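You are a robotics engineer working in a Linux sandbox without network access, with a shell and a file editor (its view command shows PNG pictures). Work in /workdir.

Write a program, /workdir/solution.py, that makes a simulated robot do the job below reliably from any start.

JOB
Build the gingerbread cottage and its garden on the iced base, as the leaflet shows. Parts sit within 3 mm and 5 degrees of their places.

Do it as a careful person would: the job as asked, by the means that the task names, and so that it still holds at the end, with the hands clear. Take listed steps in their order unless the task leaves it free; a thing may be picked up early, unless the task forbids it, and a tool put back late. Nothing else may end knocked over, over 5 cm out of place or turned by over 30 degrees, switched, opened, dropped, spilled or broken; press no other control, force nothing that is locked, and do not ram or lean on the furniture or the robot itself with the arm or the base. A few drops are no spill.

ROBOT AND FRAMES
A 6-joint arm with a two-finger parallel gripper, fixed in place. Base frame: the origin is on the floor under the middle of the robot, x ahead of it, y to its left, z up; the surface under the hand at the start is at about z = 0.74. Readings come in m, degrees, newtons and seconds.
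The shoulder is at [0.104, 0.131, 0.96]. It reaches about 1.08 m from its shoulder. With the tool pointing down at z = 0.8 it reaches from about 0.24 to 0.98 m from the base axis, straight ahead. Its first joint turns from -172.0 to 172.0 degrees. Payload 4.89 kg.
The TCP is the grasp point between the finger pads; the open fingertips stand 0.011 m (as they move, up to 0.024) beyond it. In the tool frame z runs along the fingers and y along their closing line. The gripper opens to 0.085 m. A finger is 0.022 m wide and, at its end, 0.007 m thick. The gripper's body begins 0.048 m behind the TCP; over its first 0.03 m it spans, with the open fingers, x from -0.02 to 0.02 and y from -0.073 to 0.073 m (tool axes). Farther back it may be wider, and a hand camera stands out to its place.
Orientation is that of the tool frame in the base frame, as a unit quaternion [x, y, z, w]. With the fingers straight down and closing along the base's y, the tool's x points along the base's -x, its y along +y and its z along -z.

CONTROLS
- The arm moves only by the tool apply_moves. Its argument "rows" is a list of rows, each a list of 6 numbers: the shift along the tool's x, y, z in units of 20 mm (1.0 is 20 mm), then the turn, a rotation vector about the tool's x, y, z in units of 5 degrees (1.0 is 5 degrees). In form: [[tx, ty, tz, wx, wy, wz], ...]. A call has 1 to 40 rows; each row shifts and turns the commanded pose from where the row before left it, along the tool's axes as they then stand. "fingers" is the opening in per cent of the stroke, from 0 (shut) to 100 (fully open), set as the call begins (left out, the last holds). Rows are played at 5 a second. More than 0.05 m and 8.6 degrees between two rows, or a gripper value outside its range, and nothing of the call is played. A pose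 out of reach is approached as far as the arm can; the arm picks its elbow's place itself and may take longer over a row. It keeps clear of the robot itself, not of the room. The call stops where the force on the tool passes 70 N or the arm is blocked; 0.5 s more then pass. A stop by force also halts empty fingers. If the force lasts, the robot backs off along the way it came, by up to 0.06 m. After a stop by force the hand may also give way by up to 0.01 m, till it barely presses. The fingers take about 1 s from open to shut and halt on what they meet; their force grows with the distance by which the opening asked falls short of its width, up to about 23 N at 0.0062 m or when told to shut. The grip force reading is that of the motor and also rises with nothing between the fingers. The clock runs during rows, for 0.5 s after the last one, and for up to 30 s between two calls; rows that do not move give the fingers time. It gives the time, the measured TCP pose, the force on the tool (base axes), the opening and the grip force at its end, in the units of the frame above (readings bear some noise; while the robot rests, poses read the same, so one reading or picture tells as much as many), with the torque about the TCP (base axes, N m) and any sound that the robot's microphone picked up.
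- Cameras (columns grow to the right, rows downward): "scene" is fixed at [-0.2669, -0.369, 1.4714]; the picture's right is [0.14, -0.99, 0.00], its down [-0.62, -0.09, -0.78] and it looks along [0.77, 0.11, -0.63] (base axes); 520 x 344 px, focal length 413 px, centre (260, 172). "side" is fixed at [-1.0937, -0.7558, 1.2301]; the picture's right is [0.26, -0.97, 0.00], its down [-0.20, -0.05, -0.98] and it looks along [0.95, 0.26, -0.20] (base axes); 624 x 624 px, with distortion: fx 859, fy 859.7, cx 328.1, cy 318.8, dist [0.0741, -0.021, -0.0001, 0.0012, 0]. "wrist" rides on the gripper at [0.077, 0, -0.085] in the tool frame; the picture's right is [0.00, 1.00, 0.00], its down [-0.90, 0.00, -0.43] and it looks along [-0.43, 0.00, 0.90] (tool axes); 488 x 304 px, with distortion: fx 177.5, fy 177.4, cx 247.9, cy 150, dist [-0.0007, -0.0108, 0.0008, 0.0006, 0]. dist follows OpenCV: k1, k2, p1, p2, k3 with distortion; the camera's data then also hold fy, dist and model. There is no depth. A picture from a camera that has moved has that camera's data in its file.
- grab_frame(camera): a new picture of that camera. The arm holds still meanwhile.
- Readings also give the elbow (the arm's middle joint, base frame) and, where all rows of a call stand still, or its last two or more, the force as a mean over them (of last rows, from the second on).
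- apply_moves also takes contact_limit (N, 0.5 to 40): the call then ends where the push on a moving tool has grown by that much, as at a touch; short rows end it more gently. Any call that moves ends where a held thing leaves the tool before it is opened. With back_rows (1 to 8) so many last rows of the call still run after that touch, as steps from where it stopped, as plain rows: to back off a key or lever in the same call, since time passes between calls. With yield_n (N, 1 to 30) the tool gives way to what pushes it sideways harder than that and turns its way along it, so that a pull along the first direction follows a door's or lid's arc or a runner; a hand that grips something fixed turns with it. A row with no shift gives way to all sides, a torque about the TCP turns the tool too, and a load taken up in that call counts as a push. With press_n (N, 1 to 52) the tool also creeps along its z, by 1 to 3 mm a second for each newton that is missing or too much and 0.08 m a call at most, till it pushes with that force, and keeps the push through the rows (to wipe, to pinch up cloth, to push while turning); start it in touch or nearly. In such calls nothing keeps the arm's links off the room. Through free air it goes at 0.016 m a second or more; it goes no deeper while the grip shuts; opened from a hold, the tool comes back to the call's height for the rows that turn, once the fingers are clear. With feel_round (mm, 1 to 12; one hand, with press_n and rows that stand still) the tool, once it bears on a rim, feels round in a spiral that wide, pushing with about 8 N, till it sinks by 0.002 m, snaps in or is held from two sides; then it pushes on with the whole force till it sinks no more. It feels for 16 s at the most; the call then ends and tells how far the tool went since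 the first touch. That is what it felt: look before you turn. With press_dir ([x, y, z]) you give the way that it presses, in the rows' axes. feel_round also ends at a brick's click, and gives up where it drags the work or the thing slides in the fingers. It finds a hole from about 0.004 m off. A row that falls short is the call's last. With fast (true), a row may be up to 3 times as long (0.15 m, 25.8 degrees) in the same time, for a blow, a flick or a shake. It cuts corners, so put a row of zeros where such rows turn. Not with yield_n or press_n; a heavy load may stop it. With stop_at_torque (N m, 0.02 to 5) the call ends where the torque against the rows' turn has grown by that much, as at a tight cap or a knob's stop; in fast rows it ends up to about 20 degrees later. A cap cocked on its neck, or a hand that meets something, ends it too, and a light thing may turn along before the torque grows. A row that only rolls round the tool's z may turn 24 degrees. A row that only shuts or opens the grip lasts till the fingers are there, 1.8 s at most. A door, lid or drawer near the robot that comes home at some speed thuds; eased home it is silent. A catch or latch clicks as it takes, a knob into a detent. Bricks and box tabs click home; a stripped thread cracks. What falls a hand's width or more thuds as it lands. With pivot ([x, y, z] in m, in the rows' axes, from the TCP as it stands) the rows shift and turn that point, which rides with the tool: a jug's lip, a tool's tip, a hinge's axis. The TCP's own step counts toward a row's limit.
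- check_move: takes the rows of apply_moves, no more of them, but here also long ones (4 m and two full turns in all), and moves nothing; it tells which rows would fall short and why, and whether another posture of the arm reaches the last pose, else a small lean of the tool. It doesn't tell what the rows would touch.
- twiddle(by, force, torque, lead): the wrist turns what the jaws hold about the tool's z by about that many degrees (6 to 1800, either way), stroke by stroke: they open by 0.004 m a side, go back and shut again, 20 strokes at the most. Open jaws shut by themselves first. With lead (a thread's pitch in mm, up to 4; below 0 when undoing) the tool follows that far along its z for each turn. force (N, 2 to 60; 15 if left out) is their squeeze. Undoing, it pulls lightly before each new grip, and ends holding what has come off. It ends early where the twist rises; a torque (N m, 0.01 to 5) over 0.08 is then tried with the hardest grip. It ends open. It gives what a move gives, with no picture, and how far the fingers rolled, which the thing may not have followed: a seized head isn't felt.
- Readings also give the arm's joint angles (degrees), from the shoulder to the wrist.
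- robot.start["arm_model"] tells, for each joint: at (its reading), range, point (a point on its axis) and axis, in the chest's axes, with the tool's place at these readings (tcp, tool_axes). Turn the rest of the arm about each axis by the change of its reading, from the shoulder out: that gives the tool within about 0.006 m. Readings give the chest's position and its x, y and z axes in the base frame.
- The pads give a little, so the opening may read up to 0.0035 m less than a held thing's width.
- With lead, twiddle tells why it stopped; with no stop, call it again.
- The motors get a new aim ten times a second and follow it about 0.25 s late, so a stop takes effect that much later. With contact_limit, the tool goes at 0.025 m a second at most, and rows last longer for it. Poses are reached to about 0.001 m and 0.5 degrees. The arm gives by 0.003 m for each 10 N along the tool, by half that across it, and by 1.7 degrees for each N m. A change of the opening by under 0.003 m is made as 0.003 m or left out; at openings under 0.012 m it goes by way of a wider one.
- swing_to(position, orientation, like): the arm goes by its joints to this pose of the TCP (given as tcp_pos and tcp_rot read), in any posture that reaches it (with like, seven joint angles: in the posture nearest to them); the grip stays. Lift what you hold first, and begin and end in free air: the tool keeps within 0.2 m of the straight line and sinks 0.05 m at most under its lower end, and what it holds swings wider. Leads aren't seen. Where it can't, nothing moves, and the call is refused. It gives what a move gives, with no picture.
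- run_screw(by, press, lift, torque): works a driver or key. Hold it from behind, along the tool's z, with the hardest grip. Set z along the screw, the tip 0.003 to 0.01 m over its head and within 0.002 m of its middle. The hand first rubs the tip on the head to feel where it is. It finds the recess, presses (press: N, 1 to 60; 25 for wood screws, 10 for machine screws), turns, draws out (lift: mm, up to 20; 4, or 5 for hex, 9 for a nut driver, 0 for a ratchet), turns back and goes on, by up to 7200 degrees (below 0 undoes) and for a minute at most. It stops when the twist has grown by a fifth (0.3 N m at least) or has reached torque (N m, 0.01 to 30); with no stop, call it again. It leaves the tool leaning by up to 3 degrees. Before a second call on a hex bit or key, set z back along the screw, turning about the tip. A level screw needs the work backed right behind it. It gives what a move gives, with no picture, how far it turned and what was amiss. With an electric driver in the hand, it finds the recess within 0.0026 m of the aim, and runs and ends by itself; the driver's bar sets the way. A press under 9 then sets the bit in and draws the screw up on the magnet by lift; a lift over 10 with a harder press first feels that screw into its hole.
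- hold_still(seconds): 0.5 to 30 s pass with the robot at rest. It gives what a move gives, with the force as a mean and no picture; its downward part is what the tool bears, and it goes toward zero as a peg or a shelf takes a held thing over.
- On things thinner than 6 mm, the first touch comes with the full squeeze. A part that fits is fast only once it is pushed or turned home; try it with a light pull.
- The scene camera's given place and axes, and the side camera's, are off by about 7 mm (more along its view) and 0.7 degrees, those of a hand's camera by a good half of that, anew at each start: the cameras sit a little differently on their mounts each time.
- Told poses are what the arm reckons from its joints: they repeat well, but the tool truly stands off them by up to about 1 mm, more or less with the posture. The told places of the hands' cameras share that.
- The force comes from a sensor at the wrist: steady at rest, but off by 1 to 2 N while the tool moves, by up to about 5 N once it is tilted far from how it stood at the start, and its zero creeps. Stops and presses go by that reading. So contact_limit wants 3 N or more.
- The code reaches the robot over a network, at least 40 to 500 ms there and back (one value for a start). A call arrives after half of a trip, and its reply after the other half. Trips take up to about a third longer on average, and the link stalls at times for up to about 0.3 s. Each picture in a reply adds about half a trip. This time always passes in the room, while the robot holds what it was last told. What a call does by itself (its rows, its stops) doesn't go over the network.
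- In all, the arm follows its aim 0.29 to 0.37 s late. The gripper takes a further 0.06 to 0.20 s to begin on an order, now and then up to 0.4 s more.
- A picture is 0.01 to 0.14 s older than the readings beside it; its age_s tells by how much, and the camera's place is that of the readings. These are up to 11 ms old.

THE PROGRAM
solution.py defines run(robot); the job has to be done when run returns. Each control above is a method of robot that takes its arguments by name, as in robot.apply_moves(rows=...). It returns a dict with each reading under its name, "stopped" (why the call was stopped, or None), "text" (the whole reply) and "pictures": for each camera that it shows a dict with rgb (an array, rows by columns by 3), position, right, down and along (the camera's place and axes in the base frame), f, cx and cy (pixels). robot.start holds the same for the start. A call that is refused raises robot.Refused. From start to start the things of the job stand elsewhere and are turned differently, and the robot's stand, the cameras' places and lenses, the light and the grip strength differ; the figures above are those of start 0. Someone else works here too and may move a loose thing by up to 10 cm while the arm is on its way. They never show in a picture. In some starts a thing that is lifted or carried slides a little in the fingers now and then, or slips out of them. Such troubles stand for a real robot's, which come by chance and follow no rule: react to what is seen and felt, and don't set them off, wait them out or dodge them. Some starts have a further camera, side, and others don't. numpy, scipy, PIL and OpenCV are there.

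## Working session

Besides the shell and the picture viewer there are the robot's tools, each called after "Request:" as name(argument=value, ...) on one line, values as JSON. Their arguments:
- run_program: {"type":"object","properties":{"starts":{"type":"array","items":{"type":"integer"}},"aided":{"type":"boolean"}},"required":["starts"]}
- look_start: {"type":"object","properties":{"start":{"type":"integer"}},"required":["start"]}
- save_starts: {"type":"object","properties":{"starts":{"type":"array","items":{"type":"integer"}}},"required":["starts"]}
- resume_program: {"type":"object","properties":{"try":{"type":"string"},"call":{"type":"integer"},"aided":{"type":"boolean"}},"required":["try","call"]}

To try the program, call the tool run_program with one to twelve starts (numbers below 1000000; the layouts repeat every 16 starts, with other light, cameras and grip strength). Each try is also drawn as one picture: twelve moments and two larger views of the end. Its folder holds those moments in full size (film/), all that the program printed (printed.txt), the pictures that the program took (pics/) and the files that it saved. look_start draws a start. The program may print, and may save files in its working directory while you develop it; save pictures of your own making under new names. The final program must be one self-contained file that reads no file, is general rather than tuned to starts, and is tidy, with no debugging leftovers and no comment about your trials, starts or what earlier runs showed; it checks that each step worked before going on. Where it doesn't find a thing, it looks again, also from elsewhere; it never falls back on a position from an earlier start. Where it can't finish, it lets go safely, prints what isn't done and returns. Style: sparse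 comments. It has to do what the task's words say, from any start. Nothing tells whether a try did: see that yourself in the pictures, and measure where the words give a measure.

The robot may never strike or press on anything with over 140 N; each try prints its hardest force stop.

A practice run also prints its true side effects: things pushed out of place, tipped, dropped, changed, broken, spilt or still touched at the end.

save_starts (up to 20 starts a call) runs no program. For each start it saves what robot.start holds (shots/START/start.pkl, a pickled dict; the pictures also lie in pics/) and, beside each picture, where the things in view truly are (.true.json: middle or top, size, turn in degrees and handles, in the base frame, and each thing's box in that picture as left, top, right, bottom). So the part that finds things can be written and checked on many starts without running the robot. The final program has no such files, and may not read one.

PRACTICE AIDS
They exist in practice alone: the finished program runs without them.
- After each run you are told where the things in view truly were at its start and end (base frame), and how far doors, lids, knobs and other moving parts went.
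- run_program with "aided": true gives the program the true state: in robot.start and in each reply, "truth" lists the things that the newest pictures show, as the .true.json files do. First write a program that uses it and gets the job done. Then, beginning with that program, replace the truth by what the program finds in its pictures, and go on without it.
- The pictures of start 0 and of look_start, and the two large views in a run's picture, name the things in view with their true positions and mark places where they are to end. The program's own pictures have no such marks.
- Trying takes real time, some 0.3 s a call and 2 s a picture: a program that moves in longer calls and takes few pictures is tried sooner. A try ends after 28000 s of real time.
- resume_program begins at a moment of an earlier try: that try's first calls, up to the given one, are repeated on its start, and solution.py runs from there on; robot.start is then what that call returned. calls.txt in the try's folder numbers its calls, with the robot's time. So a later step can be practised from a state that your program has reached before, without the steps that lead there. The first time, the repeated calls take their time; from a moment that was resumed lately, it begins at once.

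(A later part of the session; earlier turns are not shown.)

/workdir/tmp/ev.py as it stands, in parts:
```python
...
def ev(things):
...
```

```bash
cd /workdir && sed -n 1460,1903p solution.py
```

```text
        return arm.feel(raised(goal, -2.5), 3 if self.fragile else 5) < 8

    def put(self):
        bench, arm = self.bench, self.arm
        if bench.grip not in self.top_grips:
            return self.stand_up()
        facing = bench.board @ hand_down((0, 0, 0), 135)
        places = sorted((self.place, self.place @ HALF_TURN), key=lambda p: gap(bench.board @ p @ inv(bench.held), facing)[1])
        stops = [bench.board @ frame((*self.stop, ICING) - self.place[:3, 3]) @ place for place in places]
        hovers = [raised(stop @ inv(bench.held), CARRY_HEIGHT) for stop in stops]
        side = np.copysign(165, (inv(bench.board) @ arm.aim)[0, 3])
        along = min((bench.board @ frame((side, self.stop[1], ICING + CARRY_HEIGHT)) @ way @ inv(bench.held)
                     for way in (np.eye(4), HALF_TURN)), key=lambda via: gap(via, arm.aim)[1])
        choice = bench.travel(hovers, via=along if gap(arm.aim, hovers[0])[0] > 150 else None)
        place, stop = places[choice], stops[choice]
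        clear = raised(place, self.entry + 16)[2, 3] - ICING
        for miss in (0, 0.8, -0.8, 1.6, -1.6):
            self.touch_down(stop)
            arm.move(raised(stop, clear) @ inv(bench.held), step=12)
            board = self.sight()
            if self.entry == 10:
                seated = self.corner_first(board @ place @ frame((0, miss, 0)))
            else:
                seated = self.straight_down(board @ place @ frame((miss, 0, 0)))
            if seated:
                return bench.release()
            back = raised(stop, clear) @ inv(bench.held)
            arm.move(raised(arm.aim, back[2, 3] - arm.aim[2, 3]), back, step=8)
        self.patience -= 4
        raise Trouble('it did not go into its place')


def face_grips(shape):
    """Grips on a biscuit's faces, from all round its rim."""
    grips = []
    for turn, heading in itertools.product(range(0, 360, 30), (0, 180)):
        ray = frame(shape.middle, (0, turn, 0))
        steps = np.arange(90.0)
        rim = steps[shape.distance(carry(ray, steps[:, None] * UP)) == 0].max(initial=0)
        grips.append(Clasp(ray @ hand_down((0, 0, rim + 4), heading), 36))
    return grips


def lying(grip, faces):
    """Attitudes of a biscuit with one of these faces up: flat, or lifted on the side of the hand."""
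    flats = [frame(turn=(90 * face, 0, 0)) for face in faces]
    return [frame(turn=lift * unit(np.cross(UP, (flat @ grip.pose)[:3, 2]))) @ flat for lift in (0, 25, 40) for flat in flats]


class Knobbed(Part):
    """A part that is found by a round knob of one colour."""

    def sightings(self, views):
        return crossings(views, [blobs(view, self.colour, self.bench.board[2, 3] + 15, self.radius) for view in views], 4)

    def measure(self, point):
        views = []
        for heading in (45, 135, 90, 200):
            view = self.bench.look_at(point, heading, 60, 185, 12)
            for pair in ([other, view] for other in views):
                near = [p for p in self.sightings(pair) if self.may_be_at(p) and np.linalg.norm(p - point) < 150]
                if near:
                    self.views = pair
                    pose = self.pose_from(min(near, key=lambda p: np.linalg.norm(p - point)))
                    if pose is not None:
                        return pose
            views.append(view)
        return None

    def confirm(self):
        pose = self.measure(carry(self.pose, self.knob))
        self.pose = self.pose if pose is None else pose
        return pose is not None


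class Roof(Knobbed):
    colour, radius, knob = staticmethod(is_red), 10, GUMDROP

    def fit(self, views, pose, doubt, **options):
        return super().fit([view.unpiped() for view in views], pose, doubt, **options)

    def fit_flat(self, pose, shift, turn):
        """Fits a pose near this one, in the same plane."""
        poses = around(pose, x=(shift, 1), y=(shift, 1), rz=(turn, 1.5))
        pose = search([view.unpiped() for view in self.views], ROOF, poses, self.bench.screens(self))
        return self.fit(self.views, pose, (2, 2, 0.2, 0.2, 0.2, 3), reaches=(2, 1.5, 1.5))

    def pose_from(self, knob):
        bench, views = self.bench, [view.unpiped() for view in self.views]
        for floor in (bench.board, bench.board @ self.place):
            x, y, z = carry(inv(floor), knob) - GUMDROP
            if abs(z) < 7:
                pose, share = self.fit_flat(search(views, ROOF, around(floor @ frame((x, y, 0)), rz=(90, 2))), 4, 4.5)
                if share > 0.68:
                    return pose
        poses = np.vstack([around(yawed(knob, yaw), rx=(60, 4), ry=(60, 4)) for yaw in range(0, 180, 4)])
        pose = search(views, ROOF, poses @ frame(-GUMDROP))
        pose = search(views, ROOF, around(pose, x=(4, 2), y=(4, 2), z=(4, 2), rz=(3, 1.5)), bench.screens(self))
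        pose, share = self.fit(self.views, pose, (3,) * 6, reaches=(1.5, 1.5, 1.5))
        return pose if share > 0.5 else None

    @staticmethod
    def redness(view, pose):
        """The share of red where the gumdrop should be."""
        spots = GUMDROP + [(x, y, 0) for x in span(4, 1) for y in span(6, 1)]
        return is_red(view.colours(carry(pose, spots))[0]).mean()

    def confirm(self):
        place, self.views = self.bench.board @ self.place, []
        for turn in (50, 100) if self.in_place(5) else ():
            self.views.append(self.bench.look_at(place[:3, 3], 90 + np.copysign(turn, self.place[0, 2]), 60, 200))
            pose, share = self.fit_flat(place, 9, 6)
            if share > 0.5 and self.redness(self.views[-1], pose) > 0.8:
                self.pose = pose
                if self.in_place():
                    return True
        return super().confirm()

    def work(self):
        """The candy stick rests on both roofs, so it is taken off first."""
        stick = next(part for part in self.bench.parts if isinstance(part, Stick))
        if self.bench.load is not self and stick.pose is not None and stick.in_place(10):
            stick.done = False
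            stick.locate()
            if stick.in_place(10):
                stick.fetch()
                stick.put_aside()
        else:
            super().work()

    def grips(self):
        facing = self.bench.board @ hand_down((0, 0, 0), 90)
        poses = sorted((hand_down((0, 0, 32), heading) for heading in range(0, 360, 45)),
                       key=lambda pose: gap(self.pose @ pose, facing)[1] + 400 * abs(pose[1, 0]))
        return [Grip(pose, 18, 40, 40) for pose in poses]

    def last_look(self, view):
        pose, share = self.fit([view], self.pose, (2, 2, 0.5, 0.5, 0.5, 2))
        return pose, share * (self.redness(view, pose) > 0.55)

    def lift(self):
        self.bench.held[1, 3] = 0
        self.arm.move(self.arm.aim @ frame((0, 0, -40)), step=8)

    def put(self):
        """Lays it on the gables too high up and slides it down to their stubs."""
        bench, arm = self.bench, self.arm
        bench.haul((100, 5) if self.place[0, 2] > 0 else (-175, -40))
        ways = sorted((np.eye(4), HALF_TURN), key=lambda way: -(self.place @ way @ inv(bench.held))[2, 0])
        way = ways[bench.travel([bench.board @ self.place @ frame((-12, 0, 30)) @ way @ inv(bench.held) for way in ways])]
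        place = bench.board_in(bench.look()) @ self.place

        def tool_at(x, z):
            return place @ frame((x, 0, z)) @ way @ inv(bench.held)

        arm.move(tool_at(-12, 18))
        height = arm.feel(tool_at(-12, -5), 3.5) - 5
        if height < -4:
            raise Trouble('it did not come to lie on the gables')
        for x in (-11, -8, -5):
            arm.move(tool_at(x, height + 1.5))
        arm.feel(tool_at(0, height + 1.5), 3)
        bench.release()


class Stick(Part):
    DOUBT = (3, 3, 1, 1, 0, 2)

    def __init__(self, bench, name, shape, place, cradle):
        super().__init__(bench, name, shape, place, cradle)
        self.pose = bench.board @ frame(cradle)

    def askew(self, turned):
        return min(angle(turned[:3, 1], way) for way in ((0, 1, 0), (0, -1, 0)))

    def confirm(self):
        bench = self.bench
        self.views = [bench.look_at(self.pose[:3, 3], 45, 64.5, 170)]
        pose = search(self.views, STICK, around(self.pose, x=(5, 1), y=(20, 1)), bench.screens(self))
        pose, share = self.fit(self.views, pose, self.DOUBT)
        if share < 0.4 or striped(self.views, pose[None])[0] < 0.3:
            return False
        self.pose = pose
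        return True

    def sightings(self, views):
        x = carry(inv(self.bench.board), views[0].at_height(views[0].centre, self.bench.board[2, 3]))[0]
        points = RANDOM.uniform((x - 300, -200, -5), (x + 300, 210, 50), (30000, 3))
        points[::5, 2] += 90
        pose, score = stripiest(views, carry(self.bench.board, points))
        return [pose[:3, 3]] if score > 0.25 else []

    def measure(self, point):
        for headings in ((30, 120), (60, 150), (0, 90)):
            self.views = [self.bench.look_at(point, heading, 60, 190, 10) for heading in headings]
            pose, score = stripiest(self.views, point + RANDOM.normal(0, 15, (10000, 3)))
            if score > 0.55:
                pose = search(self.views, STICK, around(pose, y=(8, 1)), self.bench.screens(self))
                return self.fit(self.views, pose, (1, 1, 1, 1, 0, 1), reaches=(1.5, 1.5))[0]
            point = pose[:3, 3]
            if score < 0.2 or not self.may_be_at(point):
                break
        return None

    def grips(self):
        facing = self.bench.board @ hand_down((0, 0, 0), 90)
        rated = [(abs(shift) + abs(lean), frame((0, shift, 0), (0, lean, 0)) @ hand_down((0, 0, fingertip(12) - 4), heading))
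                 for shift in span(45, 15) for lean in span(30, 15) for heading in (90, -90)]
        rated.sort(key=lambda pair: pair[0] + 0.01 * gap(self.pose @ pair[1], facing)[1])
        return [Grip(pose, 12, opening, 32) for opening in (32, 18) for _, pose in rated]

    def last_look(self, view):
        return self.fit(self.views + [view], self.pose, self.DOUBT)

    def put(self):
        bench, arm = self.bench, self.arm
        bench.held = from_axes(bench.held[:3, 3], np.cross(UP, bench.held[:3, 1]), -UP)
        bench.haul((100, 5))
        facing = bench.board @ hand_down((0, 0, 0), 90)
        places = sorted((self.place, self.place @ HALF_TURN), key=lambda p: gap(bench.board @ p @ inv(bench.held), facing)[1])
        place = places[bench.travel([bench.board @ raised(place, 22) @ inv(bench.held) for place in places])]
        view = bench.look()
        pose = search([view], STICK, around(view.tool @ bench.held, y=(45, 1)))
        bench.held = inv(view.tool) @ refine([view], STICK, pose, (0.5, 1, 2, 1, 0, 0.5))[0]
        goal = bench.board_in(view) @ place @ inv(bench.held)
        arm.move(raised(goal, 12))
        if arm.feel(raised(goal, -2), 3) > 9:
            raise Trouble('it did not come to lie on the ridge')
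        bench.release()


class Lollipop(Knobbed):
    """It is planted with the hand aslant. If it can't be taken that way, it is first laid on a free spot."""
    colour, radius, knob = staticmethod(is_orange), 15, np.zeros(3)
    middle = 0.39 * TIP
    STOP = (20, 14, ICING - SLOT_FLOOR)

    def askew(self, turned):
        return angle(turned[:3, 2], UP)

    def in_hole(self):
        return np.linalg.norm(carry(self.pose, TIP) - carry(self.bench.board @ self.place, TIP)) < 6

    def resting(self, ball):
        """The poses about this ball in which the stick lies on something."""
        poses = np.array([ball @ yawed((0, 0, 0), yaw) @ frame(turn=(0, 90 - dip, 0))
                          for yaw in range(0, 360, 2) for dip in np.arange(-84, 43, 1.5)])
        sticks = poses[:, None, :3, 3] + np.arange(-64, -20, 6)[:, None] * poses[:, None, :3, 2]
        room = distances(sticks, self.bench.things(self)).min(1)
        return poses[np.argsort(abs(room - 2.4))[:600]]

    def pose_from(self, knob):
        views, screens = self.views, self.bench.screens(self)
        ball = search(views, BALL, around(frame(knob), x=(5, 1), y=(5, 1), z=(8, 1)), screens)
        ball, share = refine(views, BALL, ball, (3, 3, 3, 0, 0, 0), screens)
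        if share < 0.5:
            return None
        tip = carry(self.bench.board @ self.place, TIP)
        planted = angle(ball[:3, 3] - tip, UP) < 25 and np.linalg.norm(ball[:3, 3] - tip) < 75
        pose = from_axes(ball[:3, 3], self.bench.board[:3, 0], ball[:3, 3] - tip) if planted else whitest(views, self.resting(ball))
        pose, share = self.fit(views, pose, (1, 1, 1, 3, 3, 0))
        return pose if share > 0.58 else None

    def confirm(self):
        bench = self.bench
        if self.in_hole():
            views = [bench.look_at(carry(self.pose, TIP / 2), heading, 50, 170) for heading in (150, 230)]
            poses = around(bench.board @ self.place @ frame(TIP), rx=(18, 1), ry=(18, 1)) @ frame(-TIP)
            self.pose, share = self.fit(views, search(views, LOLLIPOP, poses, bench.screens(self)), (2, 2, 1, 3, 3, 0))
            if share > 0.5 and self.in_hole():
                return True
        return super().confirm()

    @staticmethod
    def plantable(held):
        stick = -held[:3, 2]
        return 24 < angle(stick, UP) < 60 and angle(stick * (1, 1, 0), (1, 0, 0)) < 35

    def grips(self):
        """Ways to take the ball from above, the handiest first, and last ways to take the stick."""
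        ball, stick = self.pose[:3, 3], -self.pose[:3, 2]
        rated = []
        for lean, toward, heading in itertools.product((0, 12, 24, 36, 48), range(0, 360, 30), range(0, 360, 15)):
            tool = yawed(ball, toward) @ frame(turn=(0, lean, 0)) @ hand_down((0, 0, 0), heading - toward)
            local = stick @ tool[:3, :3]
            if (lean or not toward) and abs(local[1]) < 0.6 and local[2] > -0.2:
                pose = inv(self.pose) @ tool @ frame((2, 0, -fingertip(30)))
                effort = abs(angle(local, UP) - 42) if self.plantable(inv(pose)) else 200 + lean
                rated.append((effort + 100 * abs(local[1]), pose))
        rated.sort(key=lambda pair: pair[0])
        bearing = np.degrees(np.arctan2(stick[1], stick[0]))
        by_stick = [hand_down(ball + along * stick + (fingertip(5) - 4.5) * UP, bearing + turn)
                    for along in (30, 38, 46, 54) for turn in (0, 180)]
        return [*(Grip(pose @ frame(depth * UP), 28.5, opening, 40)
                  for depth, opening in ((8, 44), (4.5, 37), (2, 37)) for _, pose in rated),
                *(Grip(inv(self.pose) @ tool, 5, 18, 40) for tool in by_stick)]

    def last_look(self, view):
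        return refine([view], BALL, self.pose, (1, 1, 0.3, 0, 0, 0), self.bench.screens(self))

    def lift(self):
        self.bench.held[1, 3] = 0
        super().lift()

    def sight(self, stop):
        """Sets the tip on flat icing, where one picture tells its place. Gives the board's pose."""
        bench, arm = self.bench, self.arm
        if arm.feel(raised(stop @ inv(bench.held), -8), 3) == 0:
            self.put_aside()
            raise Trouble('its tip did not touch the icing')
        view = bench.look()
        board = bench.board_in(view)
        tip = carry(inv(board) @ view.tool @ bench.held, TIP)
        nib = search([view], NIB, around(board @ frame((*tip[:2], ICING)), x=(14, 0.4), y=(8, 0.4)))
        ball = carry(view.tool, bench.held[:3, 3]) + (ICING - tip[2]) * UP
        pose = from_axes(nib[:3, 3], (view.tool @ bench.held)[:3, 0], ball - nib[:3, 3]) @ frame(-TIP)
        bench.held = inv(view.tool) @ pose
        return board

    def put(self):
        bench, arm = self.bench, self.arm
        if not self.plantable(bench.held) or bench.grip.opening < 44:
            return self.put_aside()
        bench.haul((185, 20), (BACK_WAY, FRONT_WAY))
        places = sorted((self.place @ yawed((0, 0, 0), yaw) for yaw in range(0, 360, 15)),
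                        key=lambda place: (place @ inv(bench.held))[0, 2])
        things, balls = bench.things(), hand_balls(44)
        places = [p for p in places if clearance(placed(bench.board @ p @ inv(bench.held), balls), things) > 10]
        stops = [bench.board @ frame(self.STOP) @ place for place in places]
        choice = bench.travel([raised(stop, 20) @ inv(bench.held) for stop in stops])
        board = self.sight(stops[choice])
        for miss in ((0, 0), (3, 0), (-3, 0), (0, 3), (0, -3)):
            goal = board @ frame((*miss, 0)) @ places[choice] @ inv(bench.held)
            arm.move(raised(arm.aim, 8), step=6)
            arm.land(raised(goal, 16))
            if arm.feel(raised(goal, -4), 3) < 7:
                return bench.release()
        self.put_aside()
        raise Trouble('it did not go into its hole')

    def straighten(self):
        """The hole has play, so the stick leans. Two fingertips ease the ball over till it stands above the tip.

        Where the cottage is in their way, they first push the ball toward the back.
        """
        bench, arm = self.bench, self.arm
        lean = (inv(bench.board @ self.place) @ self.pose)[:3, 3] * (1, 1, 0)
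        bench.spread(16)
        things, balls, pushes = bench.things(self), hand_balls(16), []
        goals = np.interp(lean, (-11, -1, 1, 11), (0.7, -0.7, 0.7, -0.7)), np.array([lean[0], 9.5, 0])
        for goal, swing, turn in itertools.product(goals, (0, 15, -15), (0, 180)):
            way = unit(goal - lean)
            hand = yawed((0, 0, 0), np.degrees(np.arctan2(way[1], way[0])) + swing) @ hand_down((-23, 0, fingertip(16) - 8), turn)
            path = [self.place @ frame(ball) @ hand for ball in (lean - 4 * way, goal, goal - 6 * way)]
            if min(clearance(placed(bench.board @ pose, balls), things) for pose in path) > 3:
                pushes.append(path)
        start, *rest = pushes[bench.travel([bench.board @ raised(path[0], 30) for path in pushes])]
        board = bench.board_in(bench.look())
        if arm.feel(board @ start, 3):
            raise Trouble('the fingers met something')
        for pose in rest:
            arm.move(board @ pose, step=1.2)
        arm.move(raised(arm.aim, 35), step=8)

    def work(self):
        if self.bench.load is not self and self.in_hole():
            self.straighten()
        else:
            super().work()


# ---------------------------------------------------------------- the job

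def kit(bench):
    """The parts in the leaflet's order."""
    def wall(name, rack, x):
        return Biscuit(bench, name, WALL, rack, yawed((x, HOUSE[1], SLOT_FLOOR), 90), 66, 10, (x - 17, HOUSE[1]))

    def gable(name, rack, y, stop):
        return Biscuit(bench, name, GABLE, rack, frame((HOUSE[0], y, ICING)), 102, 56, (HOUSE[0], stop))

    def roof(name, yaw, hint):
        return Roof(bench, name, ROOF, yawed((*HOUSE, ICING + 118), yaw) @ frame(turn=(0, 45, 0)) @ frame((39.8, 0, 0)), hint)

    return [wall('right wall', RACKS[1], HOUSE[0] + 42), wall('left wall', RACKS[0], HOUSE[0] - 42),
            gable('window gable', RACKS[3], HOUSE[1] + 40, 82), gable('door gable', RACKS[2], HOUSE[1] - 40, -74),
            roof('left roof', 180, (240, -90, 0)), roof('right roof', 0, (240, 10, 0)),
            Stick(bench, 'candy stick', STICK, frame((*HOUSE, ICING + 124.5)), (355, -40, 20)),
            Biscuit(bench, 'notched tree', NOTCHED_TREE, frame((225, 105, 0)), frame((*TREE, SLOT_FLOOR)),
                    72, 10, (88, -5)),
            Biscuit(bench, 'pointed tree', POINTED_TREE, frame((325, 105, 0)), yawed((*TREE, SLOT_FLOOR), 90),
                    107.5, 82, (100, 18)),
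            Lollipop(bench, 'lollipop', LOLLIPOP, frame((*HOLE, SLOT_FLOOR + 66)), (-200, 0, 0))]


def take_stock(bench):
    """Finds the parts that lie about, so that the hand keeps clear of them."""
    for part in bench.parts:
        if part.pose is None:
            try:
                part.hunt()
            except Trouble as trouble:
                print(f'{part.name}: {trouble}')
                bench.back_off()


def build(bench):
    """Works on the first part that isn't done. What only lies in its place is seen to again after any trouble."""
    while not all(part.done for part in bench.parts):
        part = bench.load or next(part for part in bench.parts if not part.done)
        if part.patience < 0:
            raise Trouble(f'the {part.name} could not be put in its place')
        try:
            part.advance()
        except Trouble as trouble:
            print(f'{part.name}: {trouble}')
            part.patience -= 1
            if isinstance(trouble, Slipped):
                bench.lose_load()
            bench.back_off()
            for other in bench.parts:
                other.done &= not other.lies_loose


def run(robot):
    bench = Bench(robot)
    try:
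        bench.survey()
        bench.parts = kit(bench)
        take_stock(bench)
        build(bench)
        robot.hold_still(seconds=8)
        for part in bench.parts:
            part.done = not part.lies_loose
        build(bench)
        print('The cottage and its garden are built.')
    except (Trouble, robot.Refused) as trouble:
        print(f'Stopped: {trouble}. Not done:', ', '.join(p.name for p in bench.parts if not p.done) or 'all parts')
    try:
        if bench.load:
            bench.load.put_aside()
        bench.arm.move(raised(bench.arm.aim, 60))
    except (Trouble, robot.Refused) as trouble:
        print(f'The hand could not be taken away: {trouble}.')
```

```bash
cd /workdir && cat tmp/roofy.py; python3 tmp/ev.py 045 046 | tail -34; cat > tmp/evt2.py <<'E'
import sys,numpy as np
sys.path.insert(0,'/workdir/tmp')
from ev import ev
names=['wall','wall','door','window','roof','roof','stick','notched','pointed','lollipop','iced']
allo={}
for f in sys.argv[1:]:
  for l in open(f):
    v=l.split()
    if not v: continue
    a=np.array(v[1:],float).reshape(-1,3)/1000
    o=ev([dict(name=n,centre=c,yaw=0) for n,c in zip(names,a)])
    print(v[0],*[(k,np.round(o[k][0],1).tolist()) for k in ('roofL','roofR','stic','door','wind')])
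    for k,x in o.items(): allo.setdefault(k,[]).append(x[0])
for k,v in sorted(allo.items()): print(k,np.round(np.mean(v,0),1),np.round(np.std(v,0),1))
E
python3 tmp/evt2.py tmp/r051.txt
```

```text
import sys,glob,pickle,re,numpy as np
sys.path.insert(0,'/workdir/tmp'); sys.path.insert(0,'/workdir'); from ev import ev
rows={'left':[],'right':[]}
for d in sorted(sum([glob.glob('/workdir/runs/%s*'%a) for a in sys.argv[1:]],[])):
    L=pickle.load(open(d+'/log.pkl','rb')); last={}
    for ts in L['truth'][-8:]:
        if ts and any('iced' in t['name'] for t in ts): last.update(ev(ts))
    txt=open(d+'/printed.txt').read()
    for side,key in (('left','roofL'),('right','roofR')):
        blk=txt.split('== put %s roof'%side)[-1]
        put=blk.split('==')[0]
        f=[[float(x) for x in m.split()] for m in re.findall(r'feel left \S+ \[([^\]]*)\]',put)]
        bt=re.search(r'BASE_TOP v\S+ (\S+) by \[([^\]]*)\]',put)
        held=re.findall(r'grasped .* held \[([^\]]*)\] \[([^\]]*)\]',txt.split('== put %s roof'%side)[-2])[-1]
        seen=re.findall(r'ROOF v\[[^\]]*\] \S+ by .* at \[([^\]]*)\]',blk.split('== confirm')[1])[-1]
        r=[last[key][0][1],float(seen.split(',')[1])-5,f[0][1],f[1][1],float(bt[2].split(',')[1]),float(held[0].split(',')[1])]
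        rows[side].append(r)
        if side=='left': print(d[-11:],side,np.round(r,1),bt[1],held[1])
for s,r in rows.items():
    r=np.array(r); print(s,'true seen touch slide board held'); print(np.round(r.mean(0),2),np.round(r.std(0),2),np.round(np.corrcoef(r.T)[0],2))
045_start30 door 0.5 loll 1.1/0 notc 0.3 poin 0.3 roofL 0.8 roofR 0.6 stic 1.1 wallL 0.8 wallR 0.4 wind 0.8
045_start31 door 0.1 loll 0.5/0 notc 0.7 poin 0.7 roofL 1.7 roofR 0.9 stic 0.7 wallL 0.4 wallR 0.6 wind 0.6
045_start32 door 0.4 loll 0.8/1 notc 0.1 poin 0.1 roofL 1.1 roofR 0.7 stic 1.3 wallL 0.8 wallR 0.4 wind 0.8
045_start33 door 1.1 loll 2.1/2 notc 0.5 poin 0.5 roofL 2.1 roofR 0.9 stic 0.6 wallL 0.6 wallR 0.1 wind 1.1
045_start34 door 1.4 loll 1.5/2 notc 0.7 poin 0.4 roofL 1.4 roofR 0.5 stic 1.3 wallL 0.4 wallR 0.8 wind 1.8
045_start35 door 1.4 loll 1.4/2 notc 1.0 poin 0.4 roofL 0.7 roofR 0.5 stic 2.0 wallL 0.4 wallR 0.8 wind 0.8
045_start36 door 1.0 loll 1.4/1 notc 0.6 poin 0.6 roofL 0.6 roofR 0.7 stic 0.9 wallL 0.2 wallR 0.6 wind 0.9
045_start37 door 1.4 loll 1.1/0 notc 0.8 poin 0.8 roofL 1.6 roofR 1.7 stic 1.4 wallL 0.8 wallR 0.4 wind 1.7
045_start38 door 0.7 loll 1.3/2 notc 0.3 poin 0.9 roofL 0.7 roofR 1.0 stic 1.6 wallL 1.1 wallR 1.1 wind 1.4
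045_start39 door 0.3 loll 0.4/0 notc 0.8 poin 0.8 roofL 1.4 roofR 0.2 stic 1.8 wallL 0.2 wallR 0.6 wind 0.5
046_start40 door 0.3 loll 0.7/0 notc 0.5 poin 0.5 roofL 0.6 roofR 1.0 stic 1.3 wallL 1.1 wallR 0.6 wind 0.9
046_start41 door 0.4 loll 1.0/0 notc 0.8 poin 0.4 roofL 1.2 roofR 0.6 stic 1.2 wallL 0.6 wallR 0.8 wind 0.9
046_start42 door 0.3 loll 1.0/0 notc 0.8 poin 0.7 roofL 1.4 roofR 0.1 stic 2.1 wallL 0.1 wallR 0.6 wind 0.5
046_start43 door 1.4 loll 1.3/0 notc 0.4 poin 0.4 roofL 1.7 roofR 1.5 stic 1.2 wallL 0.6 wallR 0.8 wind 1.9
046_start44 door 0.7 loll 1.0/0 notc 0.9 poin 0.3 roofL 1.1 roofR 0.5 stic 0.6 wallL 0.5 wallR 0.9 wind 0.9
046_start45 door 0.8 loll 1.2/0 notc 0.2 poin 0.2 roofL 1.7 roofR 0.6 stic 1.3 wallL 0.5 wallR 0.6 wind 0.9
046_start46 door 1.5 loll 0.5/1 notc 0.3 poin 0.3 roofL 0.9 roofR 0.6 stic 0.5 wallL 0.5 wallR 0.7 wind 0.9
046_start47 door 0.1 loll 0.5/0 notc 0.6 poin 0.6 roofL 1.4 roofR 0.3 stic 0.7 wallL 0.4 wallR 1.1 wind 0.6
046_start48 door 0.4 loll 0.7/0 notc 0.1 poin 0.1 roofL 0.5 roofR 0.7 stic 0.7 wallL 0.8 wallR 0.4 wind 0.8
046_start49 door 0.4 loll 1.0/0 notc 0.9 poin 1.0 roofL 3.0 roofR 0.6 stic 0.6 wallL 0.6 wallR 0.9 wind 1.9
046_start50 door 0.5 loll 0.3/0 notc 1.0 poin 0.7 roofL 1.9 roofR 0.5 stic 0.8 wallL 0.4 wallR 0.3 wind 0.8
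046_start51 door 1.4 loll 1.4/1 notc 0.7 poin 0.7 roofL 1.7 roofR 0.5 stic 1.3 wallL 0.4 wallR 0.8 wind 0.8
door [-0.2  0.2  0. ] [0.7 0.4 0. ]
loll [ 0.2 -0.3 -0.3] [0.5 0.9 0. ]
notc [-0.3 -0.   0. ] [0.4 0.4 0. ]
poin [ 0.1 -0.1  0. ] [0.4 0.4 0. ]
roofL [-0.6  0.8 -0. ] [0.6 0.9 0. ]
roofR [ 0.   0.3 -0. ] [0.6 0.5 0. ]
stic [-0.3 -0.  -0.5] [0.8 0.7 0. ]
wallL [0.1 0.4 0. ] [0.4 0.2 0. ]
wallR [-0.1  0.2  0. ] [0.5 0.4 0. ]
wind [-0.2  0.7  0. ] [0.7 0.4 0. ]
100 ('roofL', [-1.4, -0.8, -0.0]) ('roofR', [-1.0, 0.6, -0.0]) ('stic', [-1.2, -0.1, -0.5]) ('door', [-1.2, 0.3, 0.0]) ('wind', [-1.2, 0.9, 0.0])
101 ('roofL', [-0.9, 0.1, -0.0]) ('roofR', [-0.6, 0.1, -0.0]) ('stic', [-1.5, 0.1, -0.5]) ('door', [-0.8, 1.2, 0.0]) ('wind', [-0.8, 0.4, 0.0])
102 ('roofL', [-0.9, -0.8, -0.0]) ('roofR', [0.1, -0.1, -0.0]) ('stic', [-0.1, 0.6, -0.5]) ('door', [-0.1, -0.4, 0.0]) ('wind', [-0.8, -0.5, 0.0])
103 ('roofL', [-1.1, 2.3, -0.0]) ('roofR', [-0.1, 0.2, -0.0]) ('stic', [-1.0, 0.2, -0.5]) ('door', [-1.0, -0.8, 0.0]) ('wind', [-1.0, -0.2, 0.0])
104 ('roofL', [0.7, -0.1, -0.0]) ('roofR', [1.7, 0.6, -0.0]) ('stic', [1.6, 1.3, -0.5]) ('door', [0.9, 1.0, 0.0]) ('wind', [1.6, 0.9, 0.0])
105 ('roofL', [-1.1, 1.3, -0.0]) ('roofR', [-0.8, -0.1, -0.0]) ('stic', [-1.0, 0.6, -0.5]) ('door', [-1.0, 1.0, 0.0]) ('wind', [-1.0, 0.2, 0.0])
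106 ('roofL', [-0.4, 0.1, -0.0]) ('roofR', [-0.1, 0.1, -0.0]) ('stic', [-1.0, -1.3, -0.5]) ('door', [-0.3, -0.2, 0.0]) ('wind', [-0.3, 0.4, 0.0])
107 ('roofL', [-1.1, 1.3, -0.0]) ('roofR', [-0.1, 0.6, -0.0]) ('stic', [-1.0, -0.8, -0.5]) ('door', [-1.0, -0.4, 0.0]) ('wind', [-1.0, 0.2, 0.0])
108 ('roofL', [-0.7, 0.4, -0.0]) ('roofR', [1.0, 0.4, -0.0]) ('stic', [-0.6, 1.1, -0.5]) ('door', [0.9, 0.1, 0.0]) ('wind', [0.1, 1.4, 0.0])
109 ('roofL', [1.2, -0.5, -0.0]) ('roofR', [0.8, 0.2, -0.0]) ('stic', [0.6, -0.5, -0.5]) ('door', [0.6, -0.1, 0.0]) ('wind', [0.6, 0.5, 0.0])
110 ('roofL', [-0.9, 1.5, -0.0]) ('roofR', [0.1, -0.6, -0.0]) ('stic', [-0.8, 0.8, -0.5]) ('door', [-0.8, -0.2, 0.0]) ('wind', [-0.1, 1.1, 0.0])
111 ('roofL', [-0.9, 1.0, -0.0]) ('roofR', [0.1, 0.3, -0.0]) ('stic', [-0.8, -1.1, -0.5]) ('door', [-0.1, -0.0, 0.0]) ('wind', [-0.8, 1.3, 0.0])
door [-0.3  0.1  0. ] [0.7 0.6 0. ]
loll [ 0.2  0.  -0.3] [0.7 0.8 0. ]
notc [-0.4 -0.   0. ] [0.3 0.4 0. ]
poin [-0.1  0.   0. ] [0.4 0.5 0. ]
roofL [-0.7  0.5 -0. ] [0.7 1.  0. ]
roofR [ 0.1  0.2 -0. ] [0.7 0.3 0. ]
stic [-0.5  0.  -0.5] [0.8 0.8 0. ]
wallL [-0.1  0.2  0. ] [0.5 0.3 0. ]
wallR [0.  0.2 0. ] [0.4 0.5 0. ]
wind [-0.4  0.5  0. ] [0.8 0.6 0. ]
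```

```bash
cd /workdir && cat tmp/calls.py; cat src/dbg.py; head -5 runs/051_start103/calls.txt | cut -c1-400; ls runs/051_start103/pics | wc -l
```

```text
import sys,pickle,glob,numpy as np
sys.path.insert(0,'/workdir')
from core import *
run=glob.glob(f'/workdir/runs/{sys.argv[1]}')[0]
L=pickle.load(open(run+'/log.pkl','rb'))
b=(L['fits'] or pickle.load(open('/workdir/runs/020_start7/log.pkl','rb'))['fits'])[-1][6]
t0,t1=float(sys.argv[2]),float(sys.argv[3])
for c in L['calls']:
    if t0<=c['clock']<=t1:
        T=inv(b)@frame(np.array(c['tcp_pos'])*1000,Rotation.from_quat(c['tcp_rot']).as_rotvec(degrees=True))
        print('%.1f'%c['clock'],np.round(T[:3,3],1),'F',c['wrist_force'],'T',c['torque'],'w %.1f'%(c['gripper_width']*1000),'g',c['gripper_force'],(c['stopped'] or '')[:110])


# ---- development only
import pickle, traceback, time, os
_LOG = {'views': [], 'fits': [], 'calls': [], 'held': [], 'truth': []}
_job = [None]
_truth = [None]
def _pic(self, camera):
    r = self.robot.grab_frame(camera=camera)
    _truth[0] = r.get('truth')
    return r['pictures'][camera]
Arm.picture = _pic
def _fmt(pose):
    return '%s %s' % (np.round(pose[:3, 3], 1).tolist(), np.round(turn_of(pose), 1).tolist())
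_view_init = View.__init__
def _vi(self, picture, mount=np.eye(4), tool=None, opening=None, tint=1.0):
    _view_init(self, picture, mount, tool, opening, tint)
    self.n = len(_LOG['views'])
    _LOG['views'].append((picture, mount, tool, opening, tint))
    j = _job[0]
    _LOG['held'].append((j.load.name, j.held, _name(j.load.shape)) if j and j.load else None)
    _LOG['truth'].append(_truth[0])
    if j and j.load and _truth[0]:
        ts = [t for t in _truth[0] if j.load.name.split()[-1] in t['name']]
        if ts:
            t = min(ts, key=lambda t: np.linalg.norm(np.array(t['centre']) * 1000 - tool[:3, 3]))
            print('  T v%d' % self.n, 'true-est', np.round(carry(inv(j.board), np.array(t['centre']) * 1000) - carry(inv(j.board) @ tool @ j.held, j.load.middle), 1), 'tilt', t['tilt'])
View.__init__ = _vi
def _name(shape):
    return [k for k, v in globals().items() if v is shape and k.isupper()][0]
_refine = refine
def refine(views, shape, pose, doubt, *a, **k):
    out = _refine(views, shape, pose, doubt, *a, **k)
    others = a[0] if a else k.get('others', ())
    b = _job[0].board if _job[0].board is not None else np.eye(4)
    pts = [v.project(carry(out[0], v.visible_edges(shape, out[0], others)[:, :3])) for v in views]
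    _LOG['fits'].append(([v.n for v in views], _name(shape), pose, out[0], out[1], pts, b))
    print('  fit#%d %s v%s %.2f by %s at %s' % (len(_LOG['fits']) - 1, _name(shape), [v.n for v in views], out[1], _fmt(inv(pose) @ out[0]), _fmt(inv(b) @ out[0])))
    return out
_note = Arm.note
def _nt(self, reply):
    _note(self, reply)
    self.reply = reply
    _LOG['calls'].append({k: v for k, v in reply.items() if k not in ('pictures', 'arm_model')})
    extra = [l for l in reply['text'].split('\n') if l.split(':')[0] not in ('clock', 'tcp_pos', 'tcp_rot', 'wrist_force', 'mean force', 'torque', 'gripper_width', 'gripper_force', 'joint angles', 'elbow', 'chest position', 'chest axes', "joints allow a turn about the tool's z of", 'stops so far') and 'changed by as much' not in l]
    if extra: print('  !! t=%.1f' % reply['clock'], extra)
Arm.note = _nt
def _wrap(cls, name, post=None):
    f = vars(cls)[name]
    def g(self, *a, **k):
        if post is None: print('==', name, getattr(self, 'name', ''), 't=%.0f' % _job[0].arm.reply['clock'], 'cpu %.0f' % time.process_time(), 'call', len(_LOG['calls']) + len(_LOG['views']) - len(_job[0].first_pictures) - 1)
        r = f(self, *a, **k)
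        if post: post(self, r, *a, **k)
        return r
    setattr(cls, name, g)
def _pm(self, r, *goals, **k):
    d, a = gap(self.tool, goals[-1])
    if d > 1.8 or a > 0.7: print('  landed off %.2f mm %.2f deg' % (d, a))
_wrap(Arm, 'move', _pm)
_wrap(Arm, 'feel', lambda self, r, goal, *a, **k: print('  feel left %.2f' % r, np.round((inv(goal) @ self.tool)[:3, 3], 1), 'stop' if self.stopped else '', self.force, 'w %.1f g %.1f' % (self.opening, self.squeeze)))
_wrap(Bench, 'grasp', lambda self, r, *a, **k: print('  grasped w %.1f g %.1f' % (self.arm.opening, self.arm.squeeze), 'held', _fmt(self.held)))
_wrap(Bench, 'reach', lambda self, r, part, g: r and print('  grip', type(r).__name__, 'w', r.width, _fmt(r.pose), 'tilt %.0f' % tilt(part.pose @ r.pose)))
_wrap(Bench, 'bring_to_rest', lambda self, r, a: print('  rest at', _fmt(inv(self.board) @ r)))
_wrap(Bench, 'survey', lambda self, r: print('  mount', _fmt(self.mount), 'board', _fmt(self.board), 'tint', np.round(self.tint, 2)))
_wrap(Biscuit, 'touch_down', lambda self, r, *a: print('  touch-down: held', _fmt(self.bench.held)))
for _c in (Part, Biscuit, Knobbed, Roof, Stick, Lollipop):
    for _n in list(vars(_c)):
        if _n in ('fetch', 'put', 'hunt', 'confirm', 'put_aside', 'straighten', 'stand_up', 'rear_up'): _wrap(_c, _n)
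_job_init = Bench.__init__
def _ji(self, robot):
    _job[0] = self
    _job_init(self, robot)
Bench.__init__ = _ji
_run = run
def run(robot):
    try:
        _run(robot)
    except Exception:
        print(traceback.format_exc())
    finally:
        print(' ' * 2600)
        print('END t=%.0f cpu %.0f views %d' % (_job[0].arm.reply['clock'], time.process_time(), len(_LOG['views'])), 'not done:', [p.name for p in _job[0].parts if not p.done])
        pickle.dump(_LOG, open('log.pkl', 'wb'))


def _restore(robot, run, done):
    L = pickle.load(open('/workdir/runs/%s/log.pkl' % run, 'rb'))
    bench = Bench(robot)
    bench.mount, bench.board, bench.tint = L['views'][-1][1], L['fits'][-1][6], L['views'][-1][4]
    bench.parts = kit(bench)
    for part in bench.parts[:done]:
        part.pose, part.done = bench.board @ part.place, True
    return bench, L
def _true(bench, key):
    r = bench.arm.robot.grab_frame(camera='scene')
    ts = [t for t in r['truth'] + bench.arm.robot.grab_frame(camera='wrist')['truth'] if key in t['name']]
    t = ts[0]
    print('  TRUE', key, np.round(carry(inv(bench.board), np.array(t['centre']) * 1000), 1), 'tilt', t['tilt'], 'yaw', t['yaw'])
    return t
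1 5.8 s apply_moves
2 6.0 s grab_frame
3 9.4 s apply_moves
4 9.6 s grab_frame
5 11.9 s apply_moves
180
```

```bash
cd /workdir && python3 tmp/roofy.py 045 046; awk '/== put left roof/,/== confirm/' runs/046_start49/printed.txt | cut -c1-220; awk '/== confirm left roof/,/== confirm right/' runs/046_start49/printed.txt | cut -c1-220 | tail -40
```

```text
045_start30 left [ 0.8  0.3 -1.2 -0.6  0.1  0.3] 0.96 -0.4, -179.9, -0.1
045_start31 left [ 1.7  0.5 -0.4 -0.2  0.3  0.3] 0.96 -0.2, -179.6, 0.3
045_start32 left [-1.  -0.5  0.6  0.4 -0.2 -0.5] 0.98 0.0, 179.9, -0.4
045_start33 left [ 2.   1.4 -1.3 -1.1 -0.   0.7] 0.97 179.9, 0.1, -0.1
045_start34 left [-0.3 -0.7  0.2  0.3 -0.1 -0.1] 0.95 180.0, -0.3, -0.0
045_start35 left [ 0.4  0.2 -0.4 -0.1  0.2 -0.3] 0.95 -0.3, -179.9, -0.0
045_start36 left [ 0.6 -0.3 -0.   0.1 -0.2  0.1] 0.93 0.4, 179.5, -0.2
045_start37 left [ 1.5  0.7 -0.9 -0.4 -0.1  0.5] 0.96 -179.9, -0.0, 0.2
045_start38 left [ 0.6 -0.1  0.1 -0.1  0.2 -0.1] 0.95 0.0, 179.8, -0.1
045_start39 left [ 0.9  0.3  0.3 -0.1  0.2  0.2] 0.96 179.8, 0.2, 0.0
046_start40 left [ 0.6 -0.3 -0.2 -0.1 -0.2 -0.2] 0.95 -179.9, -0.2, -0.1
046_start41 left [-0.1 -0.9 -0.5  0.1 -0.6  0.4] 0.95 179.7, 0.1, 0.3
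046_start42 left [ 0.8 -0.3  0.7  0.4  0.3 -0.1] 0.98 180.0, -0.1, 0.5
046_start43 left [ 1.3  0.6 -1.   0.3  0.3  0.1] 0.99 0.2, -179.9, -0.0
046_start44 left [ 1.1  0.6 -0.9 -0.4 -0.2  0.1] 0.95 179.8, 0.3, 0.5
046_start45 left [-0.5 -0.8  0.9  0.6 -0.1 -0.1] 0.99 0.5, 179.9, 0.5
046_start46 left [ 0.1 -0.2  0.1  0.2  0.3 -0. ] 0.95 179.9, 0.0, -0.2
046_start47 left [ 1.   1.  -1.1 -0.3 -0.2 -0.2] 0.97 179.9, 0.2, -0.0
046_start48 left [ 0.4 -0.2  0.5  0.7 -0.3  0.2] 0.96 -0.1, -179.9, -0.1
046_start49 left [ 2.7  1.5 -1.7 -1.   0.3  0.1] 0.96 179.9, -0.3, 0.1
046_start50 left [ 1.8  0.7 -0.3 -0.4  0.5  0.1] 0.95 179.9, -0.0, 0.1
046_start51 left [ 1.1  0.5 -0.5 -0.2  0.  -0.5] 0.96 0.4, 179.8, -0.2
left true seen touch slide board held
[ 0.78  0.18 -0.32 -0.09  0.02  0.05] [0.85 0.66 0.7  0.45 0.26 0.29] [ 1.    0.89 -0.72 -0.77  0.48  0.47]
right true seen touch slide board held
[ 0.33  0.11  0.07  0.03  0.   -0.08] [0.46 0.38 0.36 0.35 0.   0.35] [1.   0.64 0.34 0.58  nan 0.12]
== put left roof t=347 cpu 13 call 178
  landed off 1.92 mm 0.17 deg
  T v61 true-est [-9.6  0.1 10. ] tilt 45
  fit#33 BASE_TOP v[61] 0.96 by [0.8, 0.3, 0.2] [0.0, 0.0, 0.0] at [0.8, 0.3, 0.2] [0.0, 0.0, 0.0]
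  feel left 4.16 [ 0.1 -1.7 -4.1] stop [0.8 1.1 0.8] w 18.0 g 17.5
  feel left 0.00 [-0.4 -1.  -0.4]  [ 0.2  0.2 -0.7] w 18.0 g 17.4
== confirm left roof t=372 cpu 13 call 187
== confirm left roof t=325 cpu 12 call 167
== confirm left roof t=325 cpu 12 call 167
  fit#31 ROOF v[58, 59] 0.83 by [0.2, -0.1, 0.1] [0.0, 0.0, -0.7] at [244.6, -133.8, 0.1] [0.0, -0.0, -71.2]
== fetch left roof t=334 cpu 13 call 171
  grip Grip w 18 [0.0, 0.0, 32.0] [-180.0, 0.0, 0.0] tilt 0
  fit#32 ROOF v[60] 0.94 by [0.2, -0.3, 0.4] [-0.0, -0.0, -0.0] at [244.5, -134.1, 0.5] [-0.0, -0.0, -71.2]
  feel left 0.00 [-0.4  0.1  0.2]  [0.6 0.  0.4] w 38.7 g 0.1
  grasped w 18.0 g 17.1 held [0.4, 0.1, 31.9] [179.9, -0.3, 0.1]
== put left roof t=347 cpu 13 call 178
  landed off 1.92 mm 0.17 deg
  T v61 true-est [-9.6  0.1 10. ] tilt 45
  fit#33 BASE_TOP v[61] 0.96 by [0.8, 0.3, 0.2] [0.0, 0.0, 0.0] at [0.8, 0.3, 0.2] [0.0, 0.0, 0.0]
  feel left 4.16 [ 0.1 -1.7 -4.1] stop [0.8 1.1 0.8] w 18.0 g 17.5
  feel left 0.00 [-0.4 -1.  -0.4]  [ 0.2  0.2 -0.7] w 18.0 g 17.4
== confirm left roof t=372 cpu 13 call 187
  fit#34 ROOF v[62] 0.77 by [0.1, 0.5, 0.0] [-0.0, -0.0, -0.1] at [-57.5, 6.5, 108.5] [-68.8, -0.0, 166.2]
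== confirm right roof t=378 cpu 14 call 189
== confirm left roof t=699 cpu 22 call 325
  fit#65 ROOF v[94] 0.94 by [-0.0, 0.4, 0.1] [-0.0, -0.0, -0.2] at [-59.6, 6.6, 106.5] [-68.7, -0.2, 166.1]
== confirm right roof t=715 cpu 22 call 327
numpy/lib/_function_base_impl.py:3065: RuntimeWarning: invalid value encountered in divide
  c /= stddev[:, None]
numpy/lib/_function_base_impl.py:3066: RuntimeWarning: invalid value encountered in divide
  c /= stddev[None, :]
```

```bash
cd /workdir && for d in runs/047_start* runs/048_start*; do echo $d; awk '/== put left roof/,/== confirm/' $d/printed.txt | grep -E "feel|landed|BASE_TOP" | cut -c1-120 | tail -5;  awk '/== confirm left roof/,/== confirm right/' $d/printed.txt | grep ROOF | tail -1 | cut -c1-150; done; python3 tmp/ev.py 047 048 2>&1 | head -12
```

```text
runs/047_start52
runs/047_start53
  feel left 0.00 [ 0.9  0.4 -0. ]  [ 0.  -0.2 -0.2] w 32.3 g 0.0
  feel left 0.00 [-0.1  0.6  0.5]  [0.5 0.5 0. ] w 38.7 g 0.1
  fit#146 BASE_TOP v[133] 0.95 by [-0.2, 0.1, 0.2] [0.0, 0.0, 0.0] at [-0.2, 0.1, 0.2] [0.0, 0.0, 0.0]
  feel left 4.23 [ 0.5 -0.4 -4.2] stop [ 0.4 -1.  -1.5] w 18.4 g 9.1
  feel left 0.00 [-0.1 -0.2  0.2]  [ 0.2 -0.4 -1.9] w 18.4 g 8.4
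  fit#285 ROOF v[385] 0.84 by [0.5, 0.2, 0.1] [-0.1, 0.0, 0.1] at [-59.3, 5.8, 106.8] [68.8, 0.0, -166.1]
runs/047_start54
runs/047_start55
  feel left 0.00 [1.1 0.1 1.4]  [-0.3 -0.3  0.4] w 32.0 g 0.0
  feel left 0.00 [-0.   0.4 -0.3]  [-0.7  0.7  0.4] w 39.5 g 0.1
  fit#96 BASE_TOP v[101] 0.98 by [0.5, -0.1, 0.3] [0.0, 0.0, -0.0] at [0.5, -0.1, 0.3] [0.0, 0.0, -0.0]
  feel left 7.24 [ 0.3  0.2 -7.2] stop [ 2.4  1.5 -1.4] w 18.0 g 14.1
  feel left 0.00 [ 0.4 -0.3 -0.1]  [ 1.7  0.7 -1.4] w 18.0 g 14.6
  fit#161 ROOF v[180] 0.83 by [0.7, -0.4, -0.0] [-0.0, -0.0, -0.3] at [-58.0, 5.4, 108.0] [-68.8, -0.2, 166.1]
runs/047_start56
  feel left 0.00 [0.6 0.2 1. ]  [-0.5 -0.3 -0.3] w 32.1 g 0.1
  feel left 0.00 [0.1 0.8 0.6]  [-0.2 -0.6  0.4] w 39.6 g 0.0
  fit#109 BASE_TOP v[93] 0.98 by [0.7, 0.2, 0.3] [0.0, 0.0, 0.0] at [0.7, 0.2, 0.3] [0.0, 0.0, 0.0]
  feel left 4.69 [ 0.6 -0.8 -4.7] stop [0.1 1.1 1.2] w 18.3 g 19.4
  feel left 0.00 [ 0.3 -0.3 -0.1]  [-1.4  0.6  0.3] w 18.1 g 18.3
  fit#169 ROOF v[166] 0.92 by [0.1, -0.1, 0.0] [-0.0, -0.0, 0.1] at [-57.5, 6.1, 108.5] [68.8, 0.0, -166.2]
runs/047_start57
  feel left 0.00 [ 0.9  0.2 -0.7]  [-0.7 -0.1  0.5] w 32.0 g 0.0
  feel left 0.00 [0.3 0.  0.1]  [ 0.3 -0.4  1.1] w 39.2 g 0.1
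  fit#62 BASE_TOP v[68] 0.99 by [0.7, 0.3, 0.3] [0.0, 0.0, 0.0] at [0.7, 0.3, 0.3] [0.0, 0.0, 0.0]
  feel left 4.71 [-0.2  0.4 -4.7] stop [-1.   1.9  0.7] w 18.0 g 15.1
  feel left 0.00 [ 0.3 -0.3  0.1]  [-1.   1.7  0.8] w 18.0 g 14.9
  fit#142 ROOF v[152] 0.61 by [-0.4, -0.2, 0.0] [-0.0, -0.0, -0.2] at [-59.3, 7.2, 106.8] [-68.8, -0.2, 166.1]
runs/047_start58
  feel left 0.00 [0.3 0.1 0.8]  [-0.5 -0.3 -0.4] w 32.5 g 0.1
  feel left 0.00 [ 0.1  0.3 -0.6]  [-0.9  0.8  0.2] w 39.7 g 0.1
  fit#89 BASE_TOP v[86] 0.94 by [0.4, 0.5, 0.2] [0.0, 0.0, 0.0] at [0.4, 0.5, 0.2] [0.0, 0.0, 0.0]
  feel left 4.75 [ 0.2 -0.1 -4.8] stop [-1.1  0.9 -0.6] w 18.3 g 14.3
  feel left 0.00 [0.1 0.5 0. ]  [-1.6  0.  -0.5] w 18.3 g 14.3
  fit#155 ROOF v[280] 0.75 by [-0.1, 0.2, 0.1] [-0.1, 0.0, 0.1] at [-58.8, 5.8, 107.2] [68.8, 0.1, -166.2]
runs/047_start59
  feel left 10.86 [  0.2  -0.1 -10.9] stop [-0.8  0.1  1.3] w 17.6 g 13.1
  feel left 0.00 [ 0.2 -0.3 -0.5]  [-1.2 -0.5  2.2] w 17.6 g 13.8
  fit#277 BASE_TOP v[266] 0.92 by [-0.0, 0.3, 0.1] [0.0, 0.0, 0.0] at [-0.0, 0.3, 0.1] [0.0, 0.0, 0.0]
  feel left 4.17 [ 0.1  0.3 -4.2] stop [-2.1 -0.9  0.8] w 18.0 g 14.0
  feel left 0.00 [-0.  -0.4  0.1]  [-2.4 -0.4  1.8] w 18.0 g 13.8
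  fit#336 ROOF v[324] 0.78 by [0.2, -0.1, 0.0] [-0.0, -0.0, -0.1] at [-57.6, 5.1, 108.4] [-68.8, -0.1, 166.2]
runs/048_start59
  fit#9 ROOF v[12] 0.70 by [0.0, 0.1, 0.1] [-0.0, -0.0, -0.6] at [-58.2, 6.9, 107.9] [-68.6, -0.4, 165.8]
047_start52 door 286.7 loll 416.5/80 notc 203.2 poin 284.3 roofR 255.3 stic 406.5 wallL 0.2 wallR 0.6 wind 155.6
047_start53 door 0.8 loll 73.4/162 notc 0.3 poin 0.3 roofL 0.9 roofR 0.6 stic 1.6 wallL 0.8 wallR 0.9 wind 0.9
047_start54 door 280.3 loll 199.2/75 notc 203.5 poin 283.7 roofR 425.1 stic 406.9 wallL 0.3 wallR 0.4 wind 137.6
047_start55 door 0.3 loll 1.3/1 notc 0.6 poin 0.6 roofL 0.9 roofR 0.8 stic 0.7 wallL 0.2 wallR 0.6 wind 0.5
047_start56 door 0.3 loll 0.6/0 notc 0.5 poin 1.2 roofL 0.6 roofR 0.7 stic 1.1 wallL 0.7 wallR 0.6 wind 0.9
047_start57 door 1.1 loll 1.2/0 notc 0.7 poin 1.0 roofL 2.0 roofR 0.8 stic 1.8 wallL 0.6 wallR 0.8 wind 0.9
047_start58 door 1.1 loll 982.0/79 notc 0.5 poin 0.5 roofL 1.4 roofR 1.5 stic 1.1 wallL 0.1 wallR 0.8 wind 1.5
047_start59 door 2.0 loll 277.8/80 notc 0.8 poin 0.8 roofL 1.1 roofR 1.4 stic 0.9 wallL 1.5 wallR 1.0 wind 2.6
048_start59 door 1.4 loll 1.2/2 notc 0.8 poin 0.8 roofL 2.9 roofR 1.5 stic 1.8 wallL 1.5 wallR 0.8 wind 1.9
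door [-0.4  0.4  0. ] [0.7 0.7 0. ]
loll [ 0.1 -0.4 -0.3] [0.1 1.  0. ]
notc [-0.2  0.3  0. ] [0.5 0.2 0. ]
```

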